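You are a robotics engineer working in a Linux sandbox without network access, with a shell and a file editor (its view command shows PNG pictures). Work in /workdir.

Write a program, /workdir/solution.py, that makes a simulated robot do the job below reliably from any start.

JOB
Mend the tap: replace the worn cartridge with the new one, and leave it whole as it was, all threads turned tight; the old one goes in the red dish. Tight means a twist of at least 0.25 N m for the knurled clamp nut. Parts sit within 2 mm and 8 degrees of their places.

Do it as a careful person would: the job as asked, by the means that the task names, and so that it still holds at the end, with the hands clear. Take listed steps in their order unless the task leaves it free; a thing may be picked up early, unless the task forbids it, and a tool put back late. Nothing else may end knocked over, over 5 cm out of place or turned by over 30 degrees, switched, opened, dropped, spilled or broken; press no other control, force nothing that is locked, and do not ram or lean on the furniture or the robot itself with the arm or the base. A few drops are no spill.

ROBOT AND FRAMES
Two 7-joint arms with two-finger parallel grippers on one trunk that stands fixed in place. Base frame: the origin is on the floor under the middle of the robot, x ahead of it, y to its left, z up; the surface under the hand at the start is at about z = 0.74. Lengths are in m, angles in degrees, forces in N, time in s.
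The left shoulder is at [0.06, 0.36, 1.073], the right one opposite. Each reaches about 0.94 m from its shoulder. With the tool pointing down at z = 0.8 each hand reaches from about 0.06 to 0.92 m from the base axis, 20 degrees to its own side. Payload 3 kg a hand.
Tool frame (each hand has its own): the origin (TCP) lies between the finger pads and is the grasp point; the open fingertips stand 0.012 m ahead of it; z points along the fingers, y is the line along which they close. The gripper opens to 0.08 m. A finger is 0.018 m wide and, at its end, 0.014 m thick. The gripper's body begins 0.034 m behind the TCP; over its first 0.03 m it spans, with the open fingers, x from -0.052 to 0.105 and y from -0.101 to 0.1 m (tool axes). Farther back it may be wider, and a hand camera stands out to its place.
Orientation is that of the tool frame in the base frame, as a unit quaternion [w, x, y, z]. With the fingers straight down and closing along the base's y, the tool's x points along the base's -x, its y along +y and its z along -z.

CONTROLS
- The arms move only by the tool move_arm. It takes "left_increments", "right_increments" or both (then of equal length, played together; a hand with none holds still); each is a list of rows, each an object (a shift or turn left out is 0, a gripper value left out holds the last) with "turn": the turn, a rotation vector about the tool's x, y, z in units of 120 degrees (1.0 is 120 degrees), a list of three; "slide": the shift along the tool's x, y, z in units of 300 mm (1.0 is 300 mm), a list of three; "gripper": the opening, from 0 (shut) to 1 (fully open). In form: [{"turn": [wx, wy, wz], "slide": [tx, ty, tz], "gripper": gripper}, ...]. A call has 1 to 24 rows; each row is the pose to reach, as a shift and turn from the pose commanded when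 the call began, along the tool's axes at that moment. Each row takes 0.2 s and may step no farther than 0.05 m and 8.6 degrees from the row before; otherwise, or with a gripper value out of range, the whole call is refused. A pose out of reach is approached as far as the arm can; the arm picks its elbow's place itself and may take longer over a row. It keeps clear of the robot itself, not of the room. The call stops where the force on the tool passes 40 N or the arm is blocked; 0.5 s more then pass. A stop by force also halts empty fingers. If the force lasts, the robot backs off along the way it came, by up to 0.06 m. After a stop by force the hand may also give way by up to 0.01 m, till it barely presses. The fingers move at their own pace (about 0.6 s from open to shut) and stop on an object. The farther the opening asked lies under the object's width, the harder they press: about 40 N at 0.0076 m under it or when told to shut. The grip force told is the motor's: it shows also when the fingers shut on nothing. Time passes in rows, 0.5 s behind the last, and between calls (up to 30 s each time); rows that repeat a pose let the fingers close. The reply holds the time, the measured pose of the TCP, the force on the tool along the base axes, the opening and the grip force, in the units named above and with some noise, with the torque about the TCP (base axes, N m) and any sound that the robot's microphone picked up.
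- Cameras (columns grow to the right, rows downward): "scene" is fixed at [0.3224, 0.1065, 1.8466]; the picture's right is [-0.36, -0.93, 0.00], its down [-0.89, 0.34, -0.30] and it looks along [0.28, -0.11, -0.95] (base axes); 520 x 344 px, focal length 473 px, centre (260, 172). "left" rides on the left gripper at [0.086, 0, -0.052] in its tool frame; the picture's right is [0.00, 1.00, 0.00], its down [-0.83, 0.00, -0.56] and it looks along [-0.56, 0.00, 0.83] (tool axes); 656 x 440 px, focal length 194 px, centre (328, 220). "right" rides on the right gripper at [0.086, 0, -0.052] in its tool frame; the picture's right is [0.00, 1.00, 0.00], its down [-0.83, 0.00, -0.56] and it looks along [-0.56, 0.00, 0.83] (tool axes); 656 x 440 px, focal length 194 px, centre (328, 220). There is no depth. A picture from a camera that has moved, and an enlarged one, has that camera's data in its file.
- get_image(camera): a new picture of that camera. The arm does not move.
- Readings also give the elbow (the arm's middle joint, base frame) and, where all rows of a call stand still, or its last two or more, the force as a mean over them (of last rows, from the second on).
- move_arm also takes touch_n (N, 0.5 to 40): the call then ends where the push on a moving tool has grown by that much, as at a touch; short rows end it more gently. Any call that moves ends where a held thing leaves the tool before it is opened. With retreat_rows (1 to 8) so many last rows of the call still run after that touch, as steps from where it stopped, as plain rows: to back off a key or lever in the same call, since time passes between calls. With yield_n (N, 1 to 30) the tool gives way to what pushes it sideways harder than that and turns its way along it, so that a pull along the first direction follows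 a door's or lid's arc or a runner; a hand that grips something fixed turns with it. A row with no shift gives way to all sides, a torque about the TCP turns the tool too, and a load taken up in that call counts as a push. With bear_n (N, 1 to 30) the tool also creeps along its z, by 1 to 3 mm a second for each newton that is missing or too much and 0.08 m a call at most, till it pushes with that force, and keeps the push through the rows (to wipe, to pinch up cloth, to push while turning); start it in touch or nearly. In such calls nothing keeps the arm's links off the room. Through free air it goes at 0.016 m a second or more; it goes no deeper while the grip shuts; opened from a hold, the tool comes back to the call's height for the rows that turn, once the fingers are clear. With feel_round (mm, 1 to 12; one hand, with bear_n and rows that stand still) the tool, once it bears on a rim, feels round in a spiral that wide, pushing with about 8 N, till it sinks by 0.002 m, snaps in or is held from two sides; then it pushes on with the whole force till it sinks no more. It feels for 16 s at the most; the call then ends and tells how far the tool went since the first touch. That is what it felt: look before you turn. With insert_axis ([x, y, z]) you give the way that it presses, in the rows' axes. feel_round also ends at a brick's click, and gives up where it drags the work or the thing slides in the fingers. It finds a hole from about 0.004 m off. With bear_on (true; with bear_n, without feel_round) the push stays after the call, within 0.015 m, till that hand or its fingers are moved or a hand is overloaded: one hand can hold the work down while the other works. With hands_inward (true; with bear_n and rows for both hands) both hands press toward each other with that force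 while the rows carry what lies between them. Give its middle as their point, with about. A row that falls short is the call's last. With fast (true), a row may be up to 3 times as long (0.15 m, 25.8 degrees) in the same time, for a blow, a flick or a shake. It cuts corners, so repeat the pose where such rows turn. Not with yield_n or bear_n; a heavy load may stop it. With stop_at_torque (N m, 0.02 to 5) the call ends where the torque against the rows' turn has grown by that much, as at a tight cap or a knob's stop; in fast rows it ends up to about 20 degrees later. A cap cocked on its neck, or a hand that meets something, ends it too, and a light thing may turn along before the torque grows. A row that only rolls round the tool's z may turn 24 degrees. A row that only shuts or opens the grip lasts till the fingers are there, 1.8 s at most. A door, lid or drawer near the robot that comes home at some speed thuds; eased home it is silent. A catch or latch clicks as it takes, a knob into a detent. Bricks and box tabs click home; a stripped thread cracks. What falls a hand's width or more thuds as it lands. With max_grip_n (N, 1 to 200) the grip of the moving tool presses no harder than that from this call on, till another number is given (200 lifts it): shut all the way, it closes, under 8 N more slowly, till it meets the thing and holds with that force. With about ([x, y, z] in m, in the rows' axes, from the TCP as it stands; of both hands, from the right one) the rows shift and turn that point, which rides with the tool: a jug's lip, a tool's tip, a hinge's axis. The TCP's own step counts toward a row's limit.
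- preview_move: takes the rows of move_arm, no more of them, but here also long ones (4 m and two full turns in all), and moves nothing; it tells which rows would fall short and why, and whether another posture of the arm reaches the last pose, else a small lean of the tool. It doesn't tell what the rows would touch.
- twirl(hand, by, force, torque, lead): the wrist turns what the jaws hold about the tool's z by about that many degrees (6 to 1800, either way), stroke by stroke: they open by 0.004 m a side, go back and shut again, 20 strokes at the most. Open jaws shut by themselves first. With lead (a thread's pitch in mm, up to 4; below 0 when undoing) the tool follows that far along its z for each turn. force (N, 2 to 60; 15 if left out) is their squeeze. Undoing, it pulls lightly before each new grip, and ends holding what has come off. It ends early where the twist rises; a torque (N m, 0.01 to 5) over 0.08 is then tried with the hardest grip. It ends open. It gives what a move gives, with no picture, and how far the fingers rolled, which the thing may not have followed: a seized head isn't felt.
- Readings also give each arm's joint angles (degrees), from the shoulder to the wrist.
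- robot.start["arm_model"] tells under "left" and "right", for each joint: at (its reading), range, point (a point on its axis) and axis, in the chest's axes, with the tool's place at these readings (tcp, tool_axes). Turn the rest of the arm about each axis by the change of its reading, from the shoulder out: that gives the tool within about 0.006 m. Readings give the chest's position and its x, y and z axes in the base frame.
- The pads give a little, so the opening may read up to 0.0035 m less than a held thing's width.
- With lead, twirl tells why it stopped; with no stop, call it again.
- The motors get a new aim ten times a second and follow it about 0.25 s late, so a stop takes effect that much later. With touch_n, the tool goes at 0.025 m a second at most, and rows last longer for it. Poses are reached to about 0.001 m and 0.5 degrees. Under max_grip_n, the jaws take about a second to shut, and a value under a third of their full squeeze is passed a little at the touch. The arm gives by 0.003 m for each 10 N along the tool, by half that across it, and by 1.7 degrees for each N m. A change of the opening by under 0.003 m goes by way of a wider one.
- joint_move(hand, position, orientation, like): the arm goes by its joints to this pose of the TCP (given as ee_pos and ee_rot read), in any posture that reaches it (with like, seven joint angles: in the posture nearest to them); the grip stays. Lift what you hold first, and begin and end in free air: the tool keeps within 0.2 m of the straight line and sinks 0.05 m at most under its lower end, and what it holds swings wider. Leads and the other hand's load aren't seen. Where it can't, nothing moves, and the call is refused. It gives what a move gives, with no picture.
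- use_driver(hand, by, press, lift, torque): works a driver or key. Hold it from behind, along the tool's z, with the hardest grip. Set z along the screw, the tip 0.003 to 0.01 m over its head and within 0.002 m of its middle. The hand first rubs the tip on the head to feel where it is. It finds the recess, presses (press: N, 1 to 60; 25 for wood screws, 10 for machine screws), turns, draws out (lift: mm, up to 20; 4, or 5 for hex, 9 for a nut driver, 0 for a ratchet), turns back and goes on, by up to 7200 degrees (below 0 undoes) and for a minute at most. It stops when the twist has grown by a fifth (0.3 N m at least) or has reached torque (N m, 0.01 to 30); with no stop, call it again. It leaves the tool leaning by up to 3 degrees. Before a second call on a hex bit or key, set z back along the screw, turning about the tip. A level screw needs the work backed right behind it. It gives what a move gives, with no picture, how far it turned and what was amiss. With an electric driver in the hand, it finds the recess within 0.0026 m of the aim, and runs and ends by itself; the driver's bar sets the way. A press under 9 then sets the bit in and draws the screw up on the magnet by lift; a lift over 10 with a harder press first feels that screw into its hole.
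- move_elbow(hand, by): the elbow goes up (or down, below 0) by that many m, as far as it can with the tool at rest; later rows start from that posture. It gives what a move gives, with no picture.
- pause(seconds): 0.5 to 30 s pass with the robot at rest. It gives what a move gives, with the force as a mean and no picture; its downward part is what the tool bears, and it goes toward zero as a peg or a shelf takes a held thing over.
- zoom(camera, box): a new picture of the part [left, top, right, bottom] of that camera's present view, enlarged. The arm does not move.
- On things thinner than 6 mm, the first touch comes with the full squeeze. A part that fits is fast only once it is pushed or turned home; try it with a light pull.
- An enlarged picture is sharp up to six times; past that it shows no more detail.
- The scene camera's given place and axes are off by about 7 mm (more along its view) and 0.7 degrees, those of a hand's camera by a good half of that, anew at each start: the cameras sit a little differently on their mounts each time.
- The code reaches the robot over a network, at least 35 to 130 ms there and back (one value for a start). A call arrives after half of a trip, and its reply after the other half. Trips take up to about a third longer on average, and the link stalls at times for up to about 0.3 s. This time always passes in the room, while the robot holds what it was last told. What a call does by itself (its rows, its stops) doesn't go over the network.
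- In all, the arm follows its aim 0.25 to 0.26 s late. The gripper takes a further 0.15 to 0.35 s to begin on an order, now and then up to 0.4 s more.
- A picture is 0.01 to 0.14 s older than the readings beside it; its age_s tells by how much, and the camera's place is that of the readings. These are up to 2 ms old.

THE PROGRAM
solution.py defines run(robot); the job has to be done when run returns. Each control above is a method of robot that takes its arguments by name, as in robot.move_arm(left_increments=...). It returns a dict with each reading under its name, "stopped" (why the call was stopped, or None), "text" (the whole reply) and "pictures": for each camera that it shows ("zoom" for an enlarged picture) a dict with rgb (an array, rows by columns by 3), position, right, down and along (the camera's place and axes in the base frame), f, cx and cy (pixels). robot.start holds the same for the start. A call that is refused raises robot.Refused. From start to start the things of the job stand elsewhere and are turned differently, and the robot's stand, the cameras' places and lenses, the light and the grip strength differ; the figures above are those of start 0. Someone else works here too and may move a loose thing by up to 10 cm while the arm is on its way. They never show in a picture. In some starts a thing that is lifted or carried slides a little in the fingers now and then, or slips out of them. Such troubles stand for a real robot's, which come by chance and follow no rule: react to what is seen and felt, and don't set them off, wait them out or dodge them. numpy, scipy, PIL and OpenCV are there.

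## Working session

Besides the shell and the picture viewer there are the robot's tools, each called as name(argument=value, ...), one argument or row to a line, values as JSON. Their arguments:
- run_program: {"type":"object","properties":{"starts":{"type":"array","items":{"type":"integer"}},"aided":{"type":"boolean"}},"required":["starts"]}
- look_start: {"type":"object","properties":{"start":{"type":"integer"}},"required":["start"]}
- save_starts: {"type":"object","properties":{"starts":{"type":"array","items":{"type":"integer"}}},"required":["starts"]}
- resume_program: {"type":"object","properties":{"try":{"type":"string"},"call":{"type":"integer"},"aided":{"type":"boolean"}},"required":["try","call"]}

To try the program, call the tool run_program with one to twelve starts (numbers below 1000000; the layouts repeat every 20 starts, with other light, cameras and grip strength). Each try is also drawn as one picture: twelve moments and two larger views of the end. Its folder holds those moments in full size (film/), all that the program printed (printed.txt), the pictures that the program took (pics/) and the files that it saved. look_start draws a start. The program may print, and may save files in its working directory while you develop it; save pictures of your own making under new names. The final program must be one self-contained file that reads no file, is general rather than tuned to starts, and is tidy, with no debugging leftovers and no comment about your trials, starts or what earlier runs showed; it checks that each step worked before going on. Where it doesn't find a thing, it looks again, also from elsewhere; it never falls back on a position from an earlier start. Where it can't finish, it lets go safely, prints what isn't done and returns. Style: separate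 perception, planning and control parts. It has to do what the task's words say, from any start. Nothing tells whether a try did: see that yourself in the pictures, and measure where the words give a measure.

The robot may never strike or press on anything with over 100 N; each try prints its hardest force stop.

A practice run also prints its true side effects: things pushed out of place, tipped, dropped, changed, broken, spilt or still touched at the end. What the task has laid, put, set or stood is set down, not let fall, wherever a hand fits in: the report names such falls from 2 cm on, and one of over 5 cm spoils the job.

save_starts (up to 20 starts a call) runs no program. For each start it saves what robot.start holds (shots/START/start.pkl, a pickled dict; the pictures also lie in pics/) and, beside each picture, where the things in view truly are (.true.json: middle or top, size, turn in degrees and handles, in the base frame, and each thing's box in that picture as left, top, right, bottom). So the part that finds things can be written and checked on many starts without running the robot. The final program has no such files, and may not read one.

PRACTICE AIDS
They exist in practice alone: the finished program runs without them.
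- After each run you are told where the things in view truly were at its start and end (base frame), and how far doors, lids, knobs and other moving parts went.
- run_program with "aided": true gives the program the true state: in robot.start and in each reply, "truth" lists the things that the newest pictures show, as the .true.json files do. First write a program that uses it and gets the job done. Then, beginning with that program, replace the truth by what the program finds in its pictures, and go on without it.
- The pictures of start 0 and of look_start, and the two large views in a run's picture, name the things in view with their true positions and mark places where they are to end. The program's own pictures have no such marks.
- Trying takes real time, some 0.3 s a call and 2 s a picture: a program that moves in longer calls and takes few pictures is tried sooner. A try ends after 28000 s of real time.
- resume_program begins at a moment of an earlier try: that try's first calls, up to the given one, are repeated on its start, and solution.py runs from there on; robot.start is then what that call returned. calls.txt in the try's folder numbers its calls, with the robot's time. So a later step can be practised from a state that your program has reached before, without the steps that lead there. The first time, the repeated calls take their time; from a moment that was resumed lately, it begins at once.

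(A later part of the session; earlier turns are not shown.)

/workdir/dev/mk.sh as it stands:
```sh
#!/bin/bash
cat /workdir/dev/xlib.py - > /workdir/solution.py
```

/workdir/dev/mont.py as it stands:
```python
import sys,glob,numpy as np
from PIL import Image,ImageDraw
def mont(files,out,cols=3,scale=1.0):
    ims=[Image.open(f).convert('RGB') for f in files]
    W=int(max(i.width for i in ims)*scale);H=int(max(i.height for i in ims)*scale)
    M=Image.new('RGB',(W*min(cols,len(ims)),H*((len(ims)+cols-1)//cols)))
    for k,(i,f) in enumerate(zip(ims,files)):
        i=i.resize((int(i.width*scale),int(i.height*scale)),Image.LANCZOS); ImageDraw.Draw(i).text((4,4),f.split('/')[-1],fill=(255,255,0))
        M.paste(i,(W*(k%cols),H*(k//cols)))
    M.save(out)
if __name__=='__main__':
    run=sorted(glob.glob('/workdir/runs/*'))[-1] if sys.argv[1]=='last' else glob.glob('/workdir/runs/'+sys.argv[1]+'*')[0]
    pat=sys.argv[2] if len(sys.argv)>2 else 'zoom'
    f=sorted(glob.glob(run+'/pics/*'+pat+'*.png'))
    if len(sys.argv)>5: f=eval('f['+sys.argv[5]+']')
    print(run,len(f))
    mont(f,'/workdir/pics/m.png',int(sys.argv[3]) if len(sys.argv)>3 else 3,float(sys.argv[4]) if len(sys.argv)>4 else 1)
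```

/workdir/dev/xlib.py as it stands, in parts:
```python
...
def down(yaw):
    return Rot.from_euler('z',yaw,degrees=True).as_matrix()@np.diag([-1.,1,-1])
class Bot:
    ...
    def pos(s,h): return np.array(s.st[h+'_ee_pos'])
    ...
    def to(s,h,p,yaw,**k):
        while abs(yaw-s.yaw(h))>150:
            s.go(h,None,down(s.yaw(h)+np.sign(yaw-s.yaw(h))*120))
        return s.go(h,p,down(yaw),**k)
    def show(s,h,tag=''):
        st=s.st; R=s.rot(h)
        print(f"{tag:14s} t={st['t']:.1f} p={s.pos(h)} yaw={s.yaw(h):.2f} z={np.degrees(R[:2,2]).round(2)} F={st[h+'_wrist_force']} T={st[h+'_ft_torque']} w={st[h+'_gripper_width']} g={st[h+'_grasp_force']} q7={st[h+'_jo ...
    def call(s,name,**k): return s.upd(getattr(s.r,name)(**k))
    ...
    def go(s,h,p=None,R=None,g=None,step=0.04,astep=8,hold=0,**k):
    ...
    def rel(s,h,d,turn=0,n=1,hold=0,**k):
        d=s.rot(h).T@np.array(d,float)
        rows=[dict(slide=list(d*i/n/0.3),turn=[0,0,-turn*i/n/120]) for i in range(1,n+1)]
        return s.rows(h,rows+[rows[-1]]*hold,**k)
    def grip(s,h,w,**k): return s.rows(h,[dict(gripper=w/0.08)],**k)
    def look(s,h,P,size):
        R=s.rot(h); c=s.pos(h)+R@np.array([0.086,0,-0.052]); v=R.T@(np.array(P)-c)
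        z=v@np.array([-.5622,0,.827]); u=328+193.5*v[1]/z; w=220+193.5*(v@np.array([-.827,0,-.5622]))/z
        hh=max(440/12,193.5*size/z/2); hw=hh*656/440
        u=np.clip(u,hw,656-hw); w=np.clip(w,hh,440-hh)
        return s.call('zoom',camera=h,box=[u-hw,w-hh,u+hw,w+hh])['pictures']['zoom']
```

View /workdir/pics/m.png

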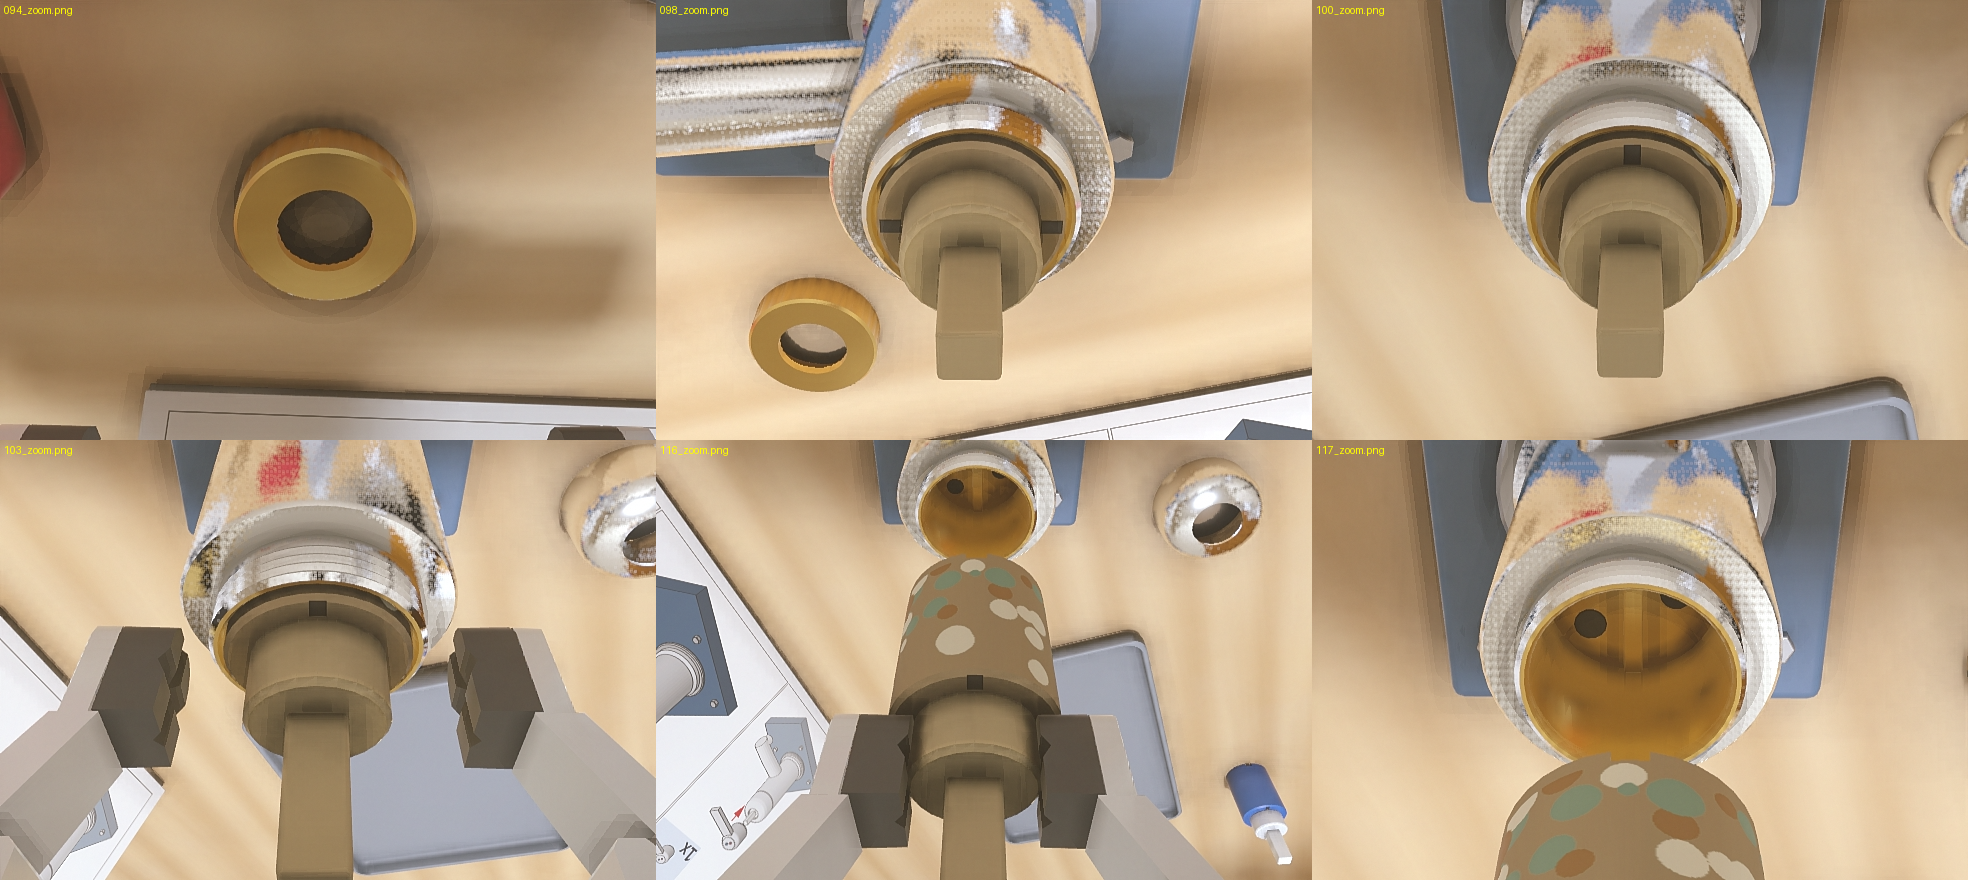

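```bash
cd /workdir; cat runs/007*/calls.txt | tail -1; dev/mk.sh <<'E'
def run(robot):
    b=Bot(robot); h='right'
    c=np.array([0.6240,-0.047]); ty=-109
    b.to(h,[0.55,0.0,1.08],40); b.show(h)
    R=np.array([[0,0,-1],[1,0,0],[0,-1,0.]]).T
    R[:,2]=np.cross(R[:,0],R[:,1]); print(R)
    b.go('left',[0.55,0.25,1.05],down(-90)); b.show('left')
    b.go('left',[0.55,0.16,0.98],R); b.show('left')
    b.look('left',b.pos(h)-[0,0,0.045],0.06)
    b.to(h,b.pos(h),130); b.show(h)
    b.look('left',b.pos(h)-[0,0,0.045],0.06)
    b.go('left',[0.55,0.3,1.05],down(-90)); b.to('left',[0.5,0.4,1.05],0); b.show('left')
    d=np.array([0.663,-0.288])
    b.to(h,[0.55,-0.1,1.0],40);b.to(h,[*d,1.0],0); b.to(h,[*d,0.81],0); b.show(h)
    b.rel(h,[0,0,-0.03],n=10,touch_n=3); b.show(h,'touch')
    b.grip(h,0.05); b.show(h)
    b.rel(h,[0,0,0.08],n=3); b.show(h)
    b.look(h,[*d,0.77],0.12)
    b.to(h,[*d,0.94],0)
    u=np.array([np.cos(np.radians(71)),np.sin(np.radians(71))])
    b.to(h,[*(c+0.07*u),0.93],71,g=0.08); b.show(h)
    b.look(h,[*c,0.85],0.06)
    b.to(h,[*(c+0.1*u),0.93],71); b.show(h)
    b.look(h,[*c,0.85],0.06)
    b.to(h,[0.5,-0.25,1.0],0)
    for t in b.truth.values(): print(t)
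E
```

```text
93 212.6 s zoom
```

resume_program(
  try="007_start0",
  call=93,
  aided=true,
)

```text
start 0: the program ran to its end; ended at 248 s after 21 calls; force stops 1, the hardest at 40 N; side effects: none; picture: runs/008_start0/film.png
truly, at the start (base frame, m): mixer tap middle [0.615, -0.073, 0.798], turned -109.0 degrees; new cartridge middle [0.51, 0.344, 0.777], turned -99.0 degrees; chrome dome cover middle [0.624, -0.047, 0.859], turned -109.0 degrees; tap lever middle [0.613, -0.08, 0.892], turned -109.0 degrees; mixer scrap top [0.663, -0.288, 0.744], turned -88.0 degrees; red dish middle [0.663, -0.288, 0.751], turned -88.0 degrees; grey parts tray middle [0.655, 0.255, 0.746], turned -90.0 degrees
truly, at the end (base frame, m): mixer tap middle [0.615, -0.073, 0.798], turned -109.0 degrees; new cartridge middle [0.51, 0.344, 0.777], turned -99.0 degrees; chrome dome cover middle [0.52, 0.05, 0.752], turned -109.0 degrees; knurled clamp nut middle [0.73, -0.149, 0.747], turned 74.0 degrees; tap lever middle [0.459, -0.133, 0.758], turned -109.0 degrees; worn cartridge middle [0.662, -0.288, 0.78], turned 180.0 degrees; mixer scrap top [0.663, -0.288, 0.744], turned -88.0 degrees; red dish middle [0.663, -0.288, 0.751], turned -88.0 degrees; grey parts tray middle [0.655, 0.255, 0.746], turned -90.0 degrees
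 -0.1] T=[0.0, 0.0, 0.0] w=0.0236 g=38.1 q7=10.1 stop=None
touch          t=237.8 p=[ 0.6624 -0.2885  0.7954] yaw=-0.11 z=[-0.11  0.23] F=[0.2, -0.2, -0.6] T=[0.0, -0.05, -0.03] w=0.0236 g=38.6 q7=10.2 stop=stopped in row 7 (right hand): the force on the tool changed by as much as was asked; the commanded pose now lies on the row's line, as far along as the tool got
               t=239.0 p=[ 0.6624 -0.2885  0.7954] yaw=-0.11 z=[-0.11  0.23] F=[-0.4, 0.1, -0.5] T=[-0.01, -0.01, 0.0] w=0.0496 g=0.0 q7=10.2 stop=None
               t=240.2 p=[ 0.6632 -0.2884  0.8753] yaw=-0.11 z=[-0.11  0.23] F=[-0.5, -0.5, -0.8] T=[-0.02, -0.02, 0.0] w=0.0496 g=0.0 q7=9.3 stop=None
               t=243.8 p=[0.6462 0.02   0.9301] yaw=71.20 z=[-0.05 -0.32] F=[0.2, 0.3, -1.0] T=[-0.02, -0.02, -0.02] w=0.0797 g=0.1 q7=-29.5 stop=None
               t=244.9 p=[0.6564 0.047  0.9288] yaw=71.04 z=[0.12 0.23] F=[-0.6, -0.1, 0.0] T=[-0.02, 0.01, -0.01] w=0.0797 g=0.0 q7=-28.3 stop=None
{'name': 'mixer tap', 'centre': [0.615, -0.073, 0.798], 'size': [0.185, 0.11, 0.117], 'yaw': -109.0, 'tilt': 0, 'foot_top_z': [0.74, 0.857]}
{'name': 'new cartridge', 'centre': [0.51, 0.344, 0.777], 'size': [0.035, 0.035, 0.073], 'yaw': -99.0, 'tilt': 0, 'foot_top_z': [0.74, 0.813]}
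{'name': 'chrome dome cover', 'centre': [0.52, 0.05, 0.752], 'size': [0.056, 0.056, 0.025], 'yaw': -109.0, 'tilt': 0, 'foot_top_z': [0.74, 0.765]}
{'name': 'knurled clamp nut', 'centre': [0.73, -0.149, 0.747], 'size': [0.049, 0.049, 0.014], 'yaw': 74.0, 'tilt': 0, 'foot_top_z': [0.74, 0.754]}
{'name': 'tap lever', 'centre': [0.459, -0.133, 0.758], 'size': [0.111, 0.042, 0.036], 'yaw': -109.0, 'tilt': 0, 'foot_top_z': [0.74, 0.776]}
{'name': 'worn cartridge', 'centre': [0.662, -0.288, 0.78], 'size': [0.035, 0.035, 0.073], 'yaw': 180.0, 'tilt': 0, 'foot_top_z': [0.744, 0.817]}
{'name': 'mixer scrap', 'top': [0.663, -0.288, 0.744], 'size': [0.112, 0.112], 'yaw': -88.0}
{'name': 'tap leaflet', 'centre': [0.91, -0.007, 0.873], 'size': [0.42, 0.193, 0.265], 'yaw': -93.0, 'tilt': 0, 'foot_top_z': [0.74, 1.005]}
{'name': 'red dish', 'centre': [0.663, -0.288, 0.751], 'size': [0.12, 0.12, 0.022], 'yaw': -88.0, 'tilt': 0, 'foot_top_z': [0.74, 0.762]}
{'name': 'grey parts tray', 'centre': [0.655, 0.255, 0.746], 'size': [0.24, 0.17, 0.013], 'yaw': -90.0, 'tilt': 0, 'foot_top_z': [0.74, 0.753]}
{'name': 'paddle wheel', 'centre': [0.875, -0.445, 0.769], 'size': [0.058, 0.108, 0.058], 'yaw': -100.0, 'tilt': 0, 'foot_top_z': [0.74, 0.798]}
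```

```bash
cd /workdir; cut -c1-420 $(ls -d runs/* | tail -1)/printed.txt | head -15; python3 dev/mont.py last '' 3 1 1:
```

```text
               t=213.8 p=[0.5516 0.0003 1.0797] yaw=39.88 z=[-0.4  0.1] F=[1.0, -0.5, -0.2] T=[0.01, 0.03, 0.0] w=0.0236 g=38.4 q7=-0.7 stop=None
[[ 0.  1.  0.]
 [ 0.  0. -1.]
 [-1.  0.  0.]]
               t=216.8 p=[0.5495 0.249  1.0503] yaw=-90.00 z=[0.   0.16] F=[0.9, -0.8, 0.0] T=[0.01, 0.01, -0.01] w=0.0797 g=0.1 q7=-76.6 stop=None
               t=219.9 p=[0.5493 0.161  0.9821] yaw=-179.94 z=[  0.11 -57.3 ] F=[0.0, -0.4, -0.2] T=[0.02, 0.01, 0.02] w=0.0797 g=0.0 q7=-149.7 stop=None
               t=223.0 p=[0.5512 0.0013 1.0805] yaw=129.84 z=[ 0. -0.] F=[-0.4, -0.6, -0.3] T=[0.0, 0.02, 0.03] w=0.0236 g=38.1 q7=-89.3 stop=None
               t=229.2 p=[0.5009 0.4    1.0498] yaw=0.34 z=[-0.12  0.23] F=[0.3, -0.6, 0.1] T=[-0.03, -0.01, -0.02] w=0.0797 g=0.1 q7=-2.7 stop=None
               t=235.8 p=[ 0.6628 -0.2877  0.8106] yaw=-0.11 z=[0.   0.23] F=[0.2, 0.4, -0.1] T=[0.0, 0.0, 0.0] w=0.0236 g=38.1 q7=10.1 stop=None
touch          t=237.8 p=[ 0.6624 -0.2885  0.7954] yaw=-0.11 z=[-0.11  0.23] F=[0.2, -0.2, -0.6] T=[0.0, -0.05, -0.03] w=0.0236 g=38.6 q7=10.2 stop=stopped in row 7 (right hand): the force on the tool changed by as much as was asked; the commanded pose now lies on the row's line, as far along as the tool got
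               t=239.0 p=[ 0.6624 -0.2885  0.7954] yaw=-0.11 z=[-0.11  0.23] F=[-0.4, 0.1, -0.5] T=[-0.01, -0.01, 0.0] w=0.0496 g=0.0 q7=10.2 stop=None
               t=240.2 p=[ 0.6632 -0.2884  0.8753] yaw=-0.11 z=[-0.11  0.23] F=[-0.5, -0.5, -0.8] T=[-0.02, -0.02, 0.0] w=0.0496 g=0.0 q7=9.3 stop=None
               t=243.8 p=[0.6462 0.02   0.9301] yaw=71.20 z=[-0.05 -0.32] F=[0.2, 0.3, -1.0] T=[-0.02, -0.02, -0.02] w=0.0797 g=0.1 q7=-29.5 stop=None
               t=244.9 p=[0.6564 0.047  0.9288] yaw=71.04 z=[0.12 0.23] F=[-0.6, -0.1, 0.0] T=[-0.02, 0.01, -0.01] w=0.0797 g=0.0 q7=-28.3 stop=None
{'name': 'mixer tap', 'centre': [0.615, -0.073, 0.798], 'size': [0.185, 0.11, 0.117], 'yaw': -109.0, 'tilt': 0, 'foot_top_z': [0.74, 0.857]}
/workdir/runs/008_start0 5
```

View /workdir/pics/m.png

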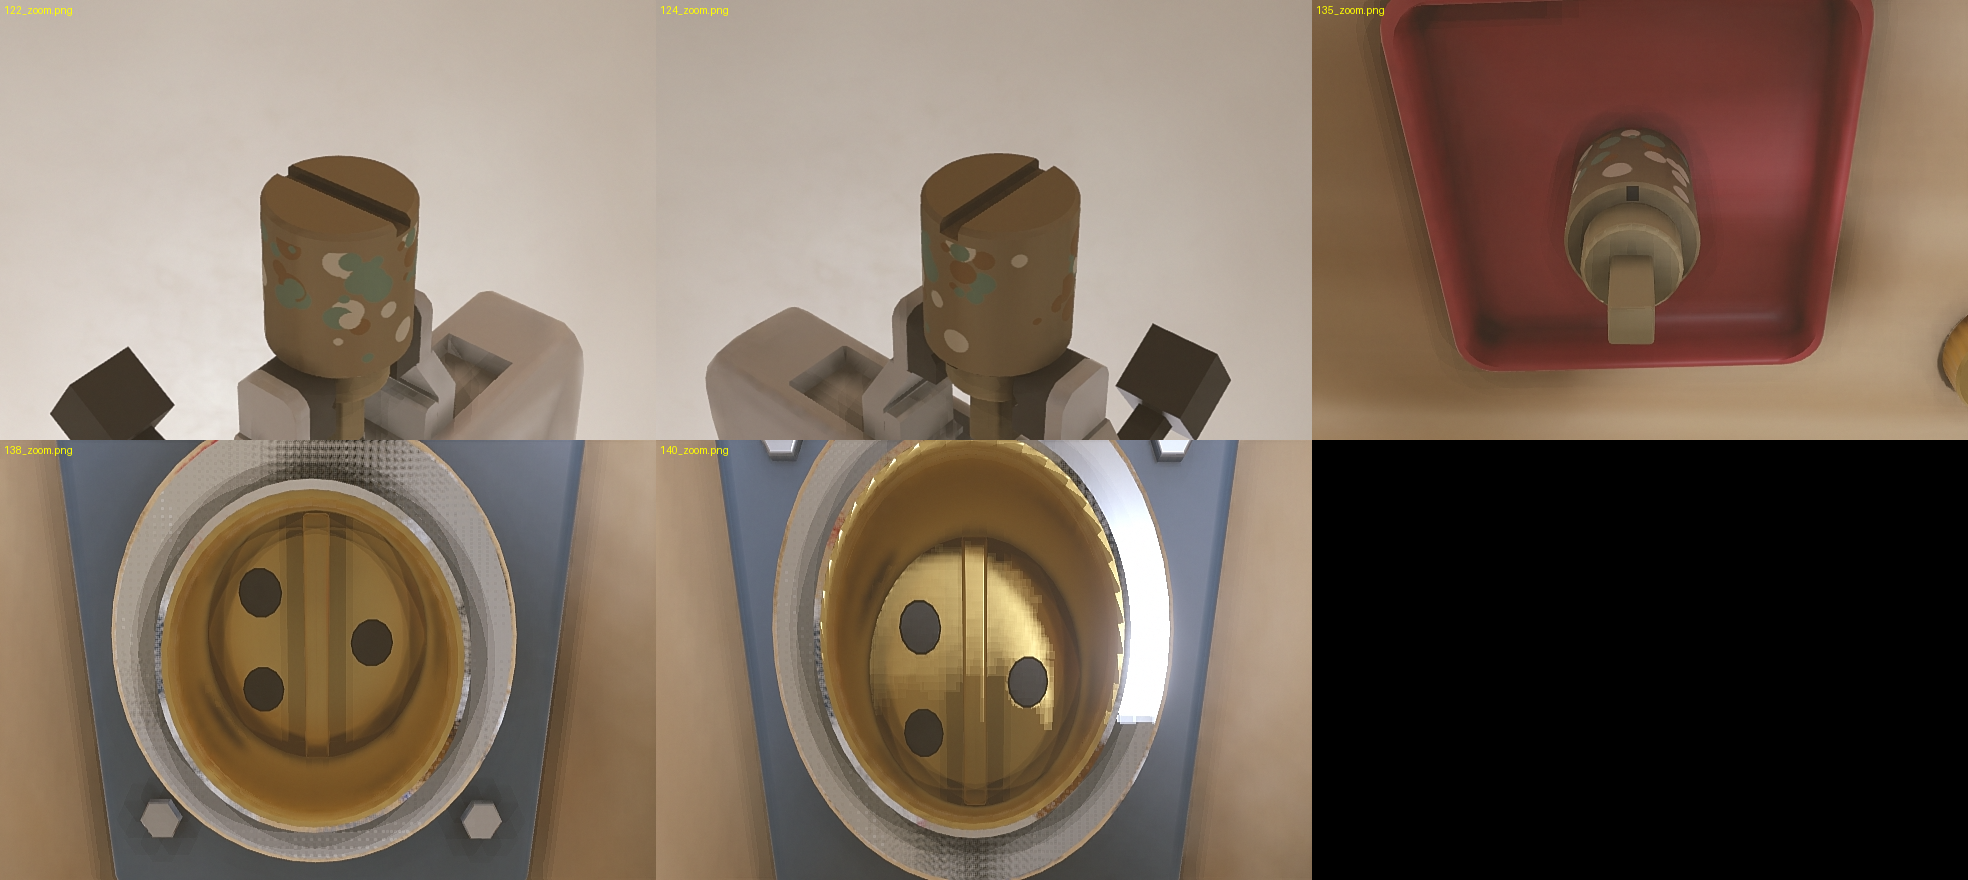

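```bash
cd /workdir; cat runs/008*/calls.txt | tail -22; dev/mk.sh <<'E'
def run(robot):
    b=Bot(robot); h='left'
    c=np.array([0.6240,-0.047]); ty=-109
    n=np.array([0.510,0.344])
    b.to(h,[*n,0.86],-99); b.show(h)
    b.look(h,[*n,0.78],0.08)
    b.to(h,[*n,0.86],-9); b.show(h)
    b.look(h,[*n,0.78],0.08)
    u=np.array([np.cos(np.radians(-9)),np.sin(np.radians(-9))])
    b.to(h,[*(n+0.086*u),0.85],-9); b.show(h)
    b.look(h,[*n,0.79],0.06)
    b.to(h,[*n,0.85],-9,g=0.05)
    b.to(h,[*(n+0.003*u),0.792],-9); b.to(h,[*(n+0.003*u),0.792],-9); b.show(h)
    b.look(h,[*n,0.78],0.06)
    r=b.grip(h,0); b.show(h,'shut')
    b.look(h,[*n,0.78],0.06)
    b.rel(h,[0,0,0.14],n=5); b.show(h,'up')
    b.look(h,b.pos(h)-[0,0,0.01],0.06)
    print(b.truth['new cartridge'])
    b.to(h,[*c,0.93],-19); b.to(h,[*c,0.915],-19); b.show(h)
    b.look(h,[*c,0.87],0.08)
    print(b.truth['new cartridge'])
E
```

```text
93 212.3 s zoom
94 213.8 s move_arm
95 216.8 s move_arm
96 219.9 s move_arm
97 220.0 s zoom
98 223.0 s move_arm
99 223.1 s zoom
100 226.2 s move_arm
101 229.2 s move_arm
102 232.2 s move_arm
103 234.1 s move_arm
104 235.8 s move_arm
105 237.8 s move_arm
106 239.0 s move_arm
107 240.2 s move_arm
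108 240.3 s zoom
109 241.4 s move_arm
110 243.8 s move_arm
111 243.9 s zoom
112 244.9 s move_arm
113 245.0 s zoom
114 247.8 s move_arm
```

resume_program(
  try="008_start0",
  call=114,
  aided=true,
)

```text
start 0: the program ran to its end; ended at 267 s after 17 calls; force stops 0; side effects: mixer cartridge is still touched; picture: runs/009_start0/film.png
truly, at the start (base frame, m): mixer tap middle [0.615, -0.073, 0.798], turned -109.0 degrees; new cartridge middle [0.51, 0.344, 0.777], turned -99.0 degrees; chrome dome cover middle [0.624, -0.047, 0.859], turned -109.0 degrees; tap lever middle [0.613, -0.08, 0.892], turned -109.0 degrees; mixer scrap top [0.663, -0.288, 0.744], turned -88.0 degrees; red dish middle [0.663, -0.288, 0.751], turned -88.0 degrees; grey parts tray middle [0.655, 0.255, 0.746], turned -90.0 degrees
truly, at the end (base frame, m): mixer tap middle [0.615, -0.073, 0.798], turned -109.0 degrees; new cartridge middle [0.621, -0.046, 0.9], turned -109.0 degrees; chrome dome cover middle [0.52, 0.05, 0.752], turned -109.0 degrees; knurled clamp nut middle [0.73, -0.149, 0.747], turned 74.0 degrees; tap lever middle [0.459, -0.133, 0.758], turned -109.0 degrees; worn cartridge middle [0.661, -0.288, 0.78], turned 179.0 degrees; mixer scrap top [0.663, -0.288, 0.744], turned -88.0 degrees; tap leaflet middle [0.91, -0.007, 0.873], turned -93.0 degrees; red dish middle [0.663, -0.288, 0.751], turned -88.0 degrees; grey parts tray middle [0.655, 0.255, 0.746], turned -90.0 degrees
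               t=251.0 p=[0.5092 0.3435 0.8605] yaw=-99.01 z=[ 0.32 -0.03] F=[-0.1, -0.8, -0.1] T=[0.01, 0.01, 0.01] w=0.0797 g=0.0 q7=-98.5 stop=None
               t=254.2 p=[0.5112 0.3444 0.8602] yaw=-8.72 z=[-0.47 -0.08] F=[0.6, -0.8, -0.5] T=[0.0, 0.03, 0.02] w=0.0797 g=0.0 q7=-10.3 stop=None
               t=255.5 p=[0.5947 0.3309 0.8501] yaw=-9.40 z=[-0.1   0.24] F=[0.2, -1.1, 0.2] T=[0.03, -0.01, -0.01] w=0.0797 g=0.0 q7=-13.0 stop=None
               t=258.7 p=[0.5126 0.3435 0.792 ] yaw=-8.94 z=[-0.3  0.6] F=[0.0, -1.0, -0.6] T=[-0.01, 0.01, 0.01] w=0.0501 g=0.1 q7=-16.1 stop=None
shut           t=260.7 p=[0.5126 0.3432 0.792 ] yaw=-8.95 z=[-0.31  0.48] F=[0.1, -0.1, 0.3] T=[0.01, -0.02, 0.01] w=0.0238 g=39.7 q7=-16.1 stop=None
up             t=262.4 p=[0.5116 0.3445 0.9332] yaw=-8.95 z=[-0.42  0.49] F=[-0.1, 0.0, 0.3] T=[-0.01, 0.02, 0.0] w=0.0238 g=39.8 q7=-4.9 stop=None
{'name': 'new cartridge', 'centre': [0.509, 0.345, 0.917], 'size': [0.035, 0.035, 0.073], 'yaw': -99.0, 'tilt': 0, 'foot_top_z': [0.881, 0.954]}
               t=266.5 p=[ 0.6242 -0.0467  0.9162] yaw=-18.89 z=[-0.02 -0.11] F=[-0.2, 0.0, 0.1] T=[0.0, -0.01, -0.01] w=0.0238 g=39.5 q7=15.0 stop=None
{'name': 'new cartridge', 'centre': [0.621, -0.046, 0.9], 'size': [0.035, 0.035, 0.073], 'yaw': -109.0, 'tilt': 1, 'foot_top_z': [0.863, 0.937]}
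```

```bash
cd /workdir; cut -c1-420 $(ls -d runs/* | tail -1)/printed.txt | head -15; python3 dev/mont.py last 'zoom' 3 1
```

```text
               t=251.0 p=[0.5092 0.3435 0.8605] yaw=-99.01 z=[ 0.32 -0.03] F=[-0.1, -0.8, -0.1] T=[0.01, 0.01, 0.01] w=0.0797 g=0.0 q7=-98.5 stop=None
               t=254.2 p=[0.5112 0.3444 0.8602] yaw=-8.72 z=[-0.47 -0.08] F=[0.6, -0.8, -0.5] T=[0.0, 0.03, 0.02] w=0.0797 g=0.0 q7=-10.3 stop=None
               t=255.5 p=[0.5947 0.3309 0.8501] yaw=-9.40 z=[-0.1   0.24] F=[0.2, -1.1, 0.2] T=[0.03, -0.01, -0.01] w=0.0797 g=0.0 q7=-13.0 stop=None
               t=258.7 p=[0.5126 0.3435 0.792 ] yaw=-8.94 z=[-0.3  0.6] F=[0.0, -1.0, -0.6] T=[-0.01, 0.01, 0.01] w=0.0501 g=0.1 q7=-16.1 stop=None
shut           t=260.7 p=[0.5126 0.3432 0.792 ] yaw=-8.95 z=[-0.31  0.48] F=[0.1, -0.1, 0.3] T=[0.01, -0.02, 0.01] w=0.0238 g=39.7 q7=-16.1 stop=None
up             t=262.4 p=[0.5116 0.3445 0.9332] yaw=-8.95 z=[-0.42  0.49] F=[-0.1, 0.0, 0.3] T=[-0.01, 0.02, 0.0] w=0.0238 g=39.8 q7=-4.9 stop=None
{'name': 'new cartridge', 'centre': [0.509, 0.345, 0.917], 'size': [0.035, 0.035, 0.073], 'yaw': -99.0, 'tilt': 0, 'foot_top_z': [0.881, 0.954]}
               t=266.5 p=[ 0.6242 -0.0467  0.9162] yaw=-18.89 z=[-0.02 -0.11] F=[-0.2, 0.0, 0.1] T=[0.0, -0.01, -0.01] w=0.0238 g=39.5 q7=15.0 stop=None
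{'name': 'new cartridge', 'centre': [0.621, -0.046, 0.9], 'size': [0.035, 0.035, 0.073], 'yaw': -109.0, 'tilt': 1, 'foot_top_z': [0.863, 0.937]}
/workdir/runs/009_start0 7
```

View /workdir/pics/m.png

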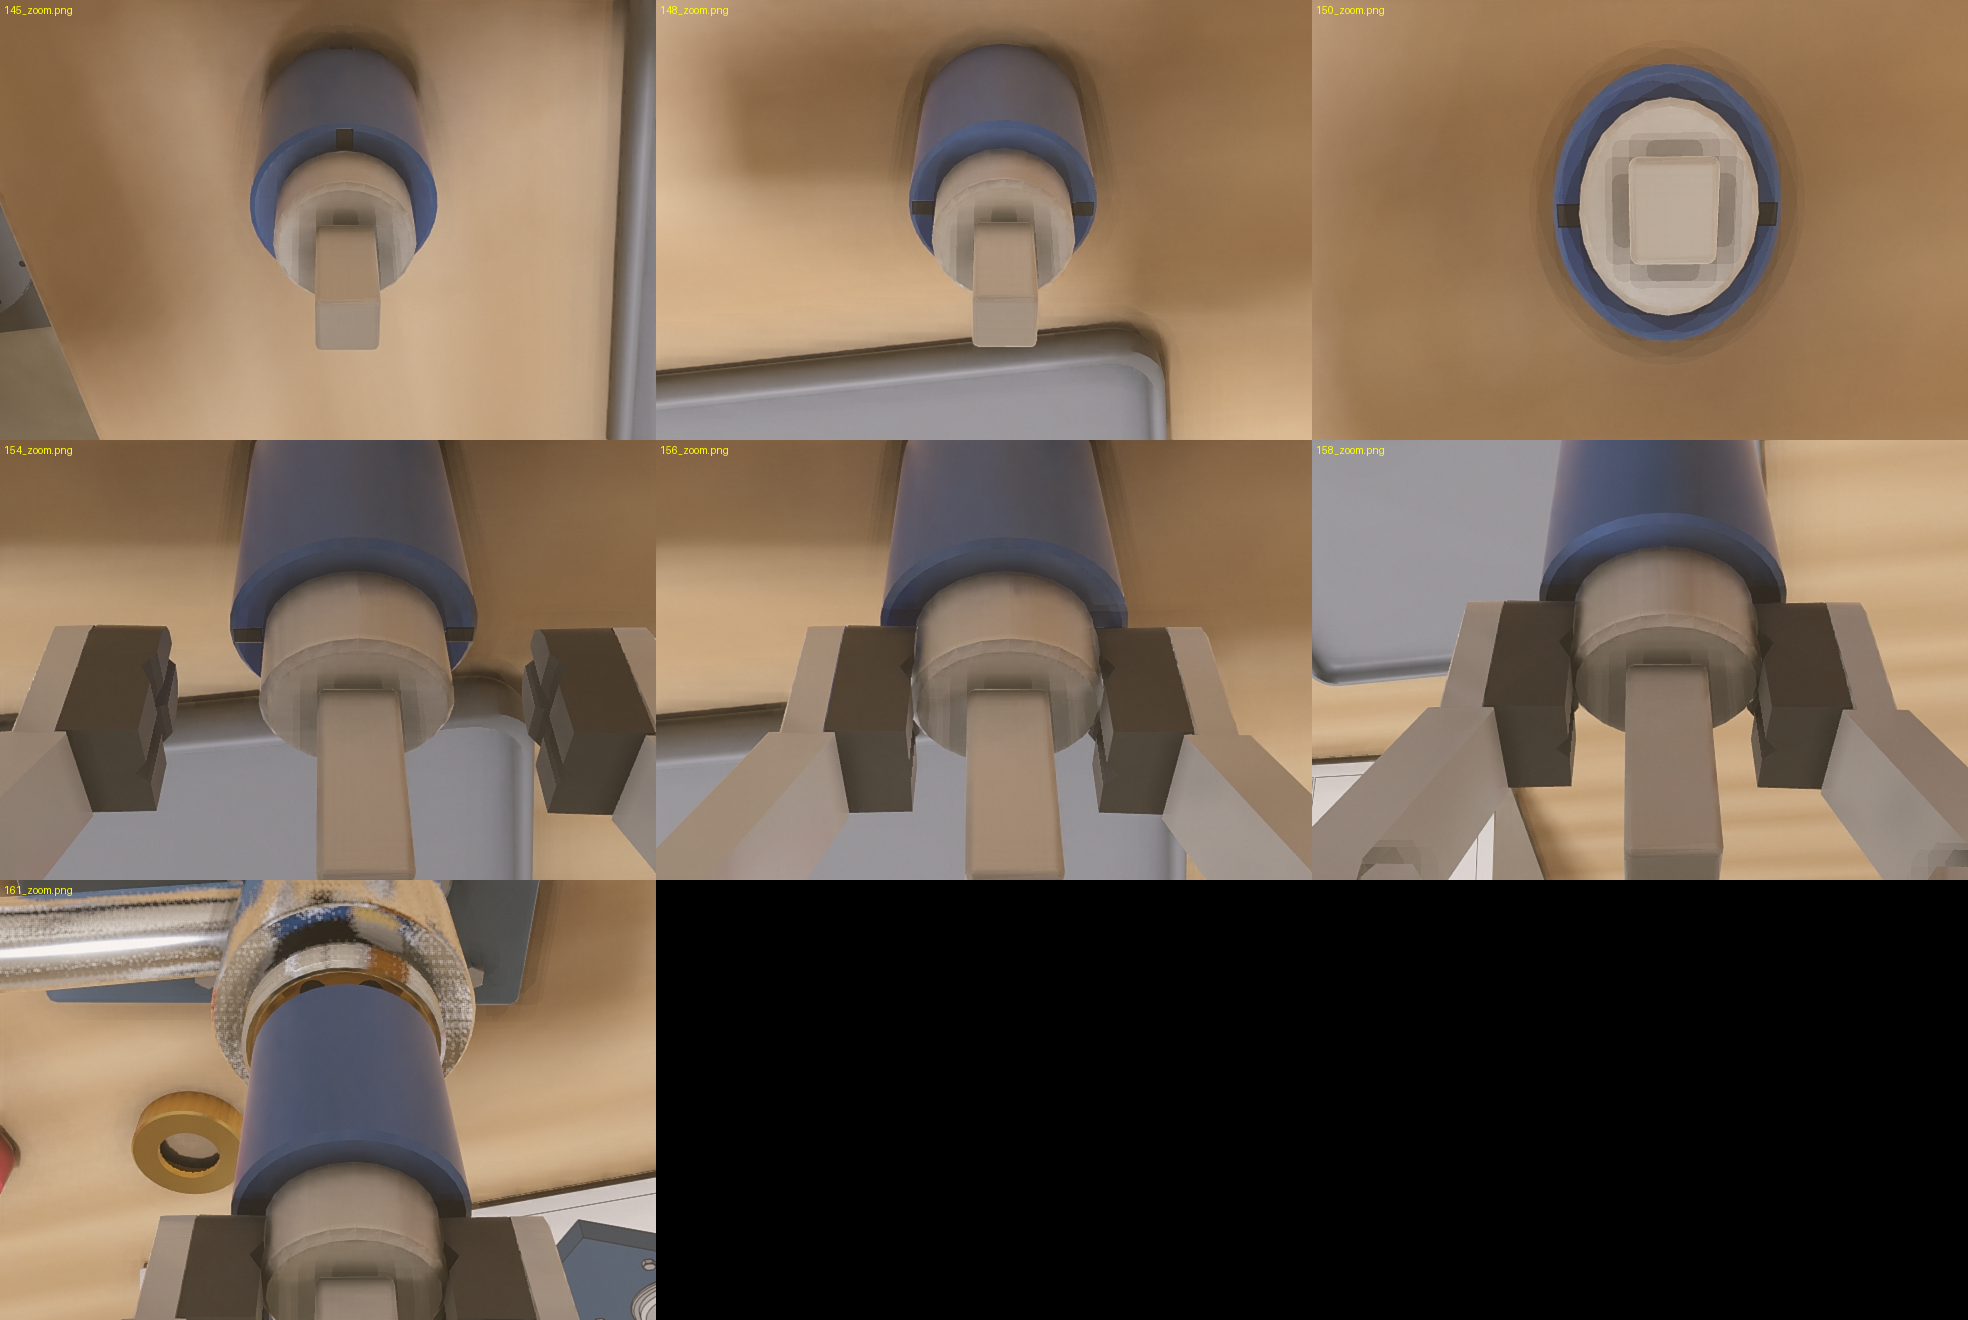

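```bash
cd /workdir; cat runs/009*/calls.txt | tail -1; dev/mk.sh <<'E'
def tr(b,n): t=b.truth[n]; print('   ',n,t['centre'],t['yaw'],t['tilt'],t['foot_top_z'])
def run(robot):
    b=Bot(robot); h='left'
    c=np.array([0.6238,-0.0471]); ty=-109
    u=np.array([np.cos(np.radians(-19)),np.sin(np.radians(-19))])
    b.to(h,[*(c+0.0017*u),0.913],-19); b.show(h)
    for i in range(4):
        r=b.rel(h,[0,0,-0.003],n=2,hold=2,touch_n=6); b.show(h,'in')
    r=b.rel(h,[0,0,-0.04],n=10,hold=2,touch_n=6); b.show(h,'in')
    r=b.rel(h,[0,0,-0.004],n=4,hold=2,touch_n=15); b.show(h,'in')
    b.look(h,[*c,0.87],0.08); tr(b,'new cartridge')
    b.grip(h,0.05); b.rel(h,[0,0,0.06],n=3)
    b.look(h,[*c,0.87],0.08); tr(b,'new cartridge')
    b.to(h,[0.5,0.4,1.05],0)
    h='right'
    n=np.array([0.7298,-0.1489])
    b.to(h,[*n,0.83],0,g=0.07); b.to(h,[*n,0.7545],0); b.to(h,[*n,0.7545],0); b.show(h)
    b.grip(h,0); b.rel(h,[0,0,0.18],n=5);  b.show(h)
    b.look(h,b.pos(h)-[0,0,0.005],0.07); tr(b,'knurled clamp nut')
    b.to(h,[*c,0.93],180); b.to(h,[*c,0.912],180);b.to(h,[*c,0.912],180); b.show(h)
    b.look(h,[*c,0.89],0.08); tr(b,'knurled clamp nut')
    r=b.rel(h,[0,0,-0.05],n=12,hold=2,touch_n=4); b.show(h,'on')
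    b.look(h,[*c,0.87],0.08); tr(b,'knurled clamp nut')
    r=b.call('twirl',hand=h,by=1500,force=20,lead=2,torque=0.4); print(r['text'][-60:],r['stopped']); b.show(h)
    b.look(h,[*c,0.87],0.08); tr(b,'knurled clamp nut')
    if not r['stopped']:
        r=b.call('twirl',hand=h,by=900,force=20,lead=2,torque=0.4); print(r['text'][-200:],r['stopped']); b.show(h)
        b.look(h,[*c,0.87],0.08); tr(b,'knurled clamp nut')
E
```

```text
131 266.6 s zoom
```

resume_program(
  try="009_start0",
  call=131,
  aided=true,
)

```text
start 0: the program ran to its end; ended at 423 s after 29 calls; force stops 0; side effects: none; picture: runs/010_start0/film.png
truly, at the start (base frame, m): mixer tap middle [0.615, -0.073, 0.798], turned -109.0 degrees; new cartridge middle [0.51, 0.344, 0.777], turned -99.0 degrees; chrome dome cover middle [0.624, -0.047, 0.859], turned -109.0 degrees; tap lever middle [0.613, -0.08, 0.892], turned -109.0 degrees; mixer scrap top [0.663, -0.288, 0.744], turned -88.0 degrees; red dish middle [0.663, -0.288, 0.751], turned -88.0 degrees; grey parts tray middle [0.655, 0.255, 0.746], turned -90.0 degrees
truly, at the end (base frame, m): mixer tap middle [0.616, -0.073, 0.798], turned -109.0 degrees; new cartridge middle [0.624, -0.047, 0.856], turned -109.0 degrees; chrome dome cover middle [0.52, 0.05, 0.752], turned -109.0 degrees; knurled clamp nut middle [0.624, -0.047, 0.855], turned -120.0 degrees; tap lever middle [0.459, -0.133, 0.758], turned -109.0 degrees; worn cartridge middle [0.661, -0.288, 0.78], turned 179.0 degrees; mixer scrap top [0.663, -0.288, 0.744], turned -88.0 degrees; red dish middle [0.663, -0.288, 0.751], turned -88.0 degrees; tap leaflet middle [0.91, -0.007, 0.873], turned -93.0 degrees; grey parts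 tray middle [0.655, 0.255, 0.746], turned -90.0 degrees
            t=274.6 p=[ 0.6265 -0.0479  0.9038] yaw=-18.89 z=[0.24 0.08] F=[0.9, -0.6, -1.1] T=[0.0, 0.0, -0.01] w=0.0239 g=40.5 q7=15.3 stop=None
in             t=277.3 p=[ 0.6269 -0.0482  0.872 ] yaw=-18.89 z=[0.24 0.08] F=[-0.1, 0.0, 0.4] T=[0.04, -0.03, -0.03] w=0.0239 g=40.6 q7=15.2 stop=stopped in row 11 (left hand): the force on the tool changed by as much as was asked; the commanded pose now lies on the row's line, as far along as the tool got
in             t=279.1 p=[ 0.6271 -0.0484  0.872 ] yaw=-18.89 z=[0.24 0.08] F=[-2.5, 1.0, 6.8] T=[0.04, 0.05, -0.01] w=0.0239 g=40.2 q7=15.2 stop=None
    new cartridge [0.624, -0.047, 0.856] -109.0 0 [0.82, 0.893]
    new cartridge [0.624, -0.047, 0.857] -109.0 0 [0.82, 0.893]
               t=290.8 p=[ 0.7292 -0.149   0.7545] yaw=0.00 z=[0. 0.] F=[-0.6, 0.4, 0.1] T=[-0.01, -0.01, -0.01] w=0.07 g=0.1 q7=23.0 stop=None
               t=294.6 p=[ 0.7273 -0.1491  0.9342] yaw=-0.00 z=[0.11 0.11] F=[0.1, 0.6, -0.5] T=[0.01, 0.0, -0.05] w=0.0469 g=39.8 q7=21.4 stop=None
    knurled clamp nut [0.729, -0.149, 0.927] 74.0 0 [0.92, 0.934]
               t=302.2 p=[ 0.6239 -0.0466  0.9126] yaw=180.00 z=[0.23 0.34] F=[-0.6, 0.0, -0.2] T=[-0.01, 0.0, 0.03] w=0.0469 g=39.7 q7=-132.2 stop=None
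    knurled clamp nut [0.623, -0.047, 0.905] -106.0 0 [0.898, 0.913]
on             t=305.4 p=[ 0.6252 -0.0471  0.8683] yaw=180.00 z=[0.23 0.34] F=[-0.5, 0.1, 0.3] T=[-0.04, 0.04, 0.0] w=0.0469 g=39.9 q7=-130.5 stop=stopped in row 13 (right hand): the force on the tool changed by as much as was asked; the commanded pose now lies on the row's line, as far along as the tool got
    knurled clamp nut [0.624, -0.047, 0.861] -106.0 0 [0.854, 0.868]
ar: 1, the hardest at 40 N
fingers rolled: 1136.0
strokes: 8 None
               t=386.7 p=[ 0.6243 -0.0472  0.862 ] yaw=-15.29 z=[1.1  0.43] F=[1.0, 0.3, 0.3] T=[-0.01, -0.03, -0.02] w=0.0712 g=0.0 q7=44.1 stop=None
    knurled clamp nut [0.624, -0.047, 0.855] -120.0 0 [0.848, 0.862]
1.073]
chest axes: [[1.0, 0.0, 0.0], [0.0, 1.0, 0.0], [0.0, 0.0, 1.0]]
stops so far: 1, the hardest at 40 N
fingers rolled: 59.0
strokes: 4
stopped: the twist at the wrist rose to the torque asked for the twist at the wrist rose to the torque asked for
               t=422.4 p=[ 0.6244 -0.0477  0.862 ] yaw=104.13 z=[0.26 0.52] F=[0.2, -0.1, 0.6] T=[0.0, 0.01, -0.01] w=0.0711 g=0.1 q7=-64.4 stop=the twist at the wrist rose to the torque asked for
    knurled clamp nut [0.624, -0.047, 0.855] -120.0 0 [0.848, 0.862]
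```

```bash
cd /workdir; cut -c1-250 $(ls -d runs/* | tail -1)/printed.txt | head -15; python3 dev/mont.py last 'zoom' 3 1 1:
```

```text
               t=268.8 p=[ 0.6254 -0.0474  0.9132] yaw=-18.89 z=[-0.08  0.24] F=[-0.9, -0.2, -0.1] T=[0.01, 0.0, -0.01] w=0.0239 g=39.8 q7=15.3 stop=None
in             t=270.3 p=[ 0.6256 -0.0477  0.9109] yaw=-18.89 z=[-0.08  0.24] F=[-0.5, -0.5, -1.0] T=[-0.03, -0.01, 0.0] w=0.0239 g=40.0 q7=15.3 stop=None
in             t=271.7 p=[ 0.6257 -0.0476  0.9081] yaw=-18.89 z=[-0.08  0.24] F=[1.1, -1.0, -1.2] T=[-0.01, 0.0, 0.01] w=0.0239 g=39.7 q7=15.3 stop=None
in             t=273.1 p=[ 0.6264 -0.0481  0.9068] yaw=-18.89 z=[0.24 0.08] F=[-0.4, 0.1, 0.4] T=[0.01, 0.0, 0.01] w=0.0239 g=39.7 q7=15.3 stop=stopped in row 4 (left hand): the force on the tool changed by as much as was asked; the commanded pose no
in             t=274.6 p=[ 0.6265 -0.0479  0.9038] yaw=-18.89 z=[0.24 0.08] F=[0.9, -0.6, -1.1] T=[0.0, 0.0, -0.01] w=0.0239 g=40.5 q7=15.3 stop=None
in             t=277.3 p=[ 0.6269 -0.0482  0.872 ] yaw=-18.89 z=[0.24 0.08] F=[-0.1, 0.0, 0.4] T=[0.04, -0.03, -0.03] w=0.0239 g=40.6 q7=15.2 stop=stopped in row 11 (left hand): the force on the tool changed by as much as was asked; the commanded pos
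in             t=279.1 p=[ 0.6271 -0.0484  0.872 ] yaw=-18.89 z=[0.24 0.08] F=[-2.5, 1.0, 6.8] T=[0.04, 0.05, -0.01] w=0.0239 g=40.2 q7=15.2 stop=None
    new cartridge [0.624, -0.047, 0.856] -109.0 0 [0.82, 0.893]
    new cartridge [0.624, -0.047, 0.857] -109.0 0 [0.82, 0.893]
               t=290.8 p=[ 0.7292 -0.149   0.7545] yaw=0.00 z=[0. 0.] F=[-0.6, 0.4, 0.1] T=[-0.01, -0.01, -0.01] w=0.07 g=0.1 q7=23.0 stop=None
               t=294.6 p=[ 0.7273 -0.1491  0.9342] yaw=-0.00 z=[0.11 0.11] F=[0.1, 0.6, -0.5] T=[0.01, 0.0, -0.05] w=0.0469 g=39.8 q7=21.4 stop=None
    knurled clamp nut [0.729, -0.149, 0.927] 74.0 0 [0.92, 0.934]
               t=302.2 p=[ 0.6239 -0.0466  0.9126] yaw=180.00 z=[0.23 0.34] F=[-0.6, 0.0, -0.2] T=[-0.01, 0.0, 0.03] w=0.0469 g=39.7 q7=-132.2 stop=None
    knurled clamp nut [0.623, -0.047, 0.905] -106.0 0 [0.898, 0.913]
on             t=305.4 p=[ 0.6252 -0.0471  0.8683] yaw=180.00 z=[0.23 0.34] F=[-0.5, 0.1, 0.3] T=[-0.04, 0.04, 0.0] w=0.0469 g=39.9 q7=-130.5 stop=stopped in row 13 (right hand): the force on the tool changed by as much as was asked; the commanded po
/workdir/runs/010_start0 7
```

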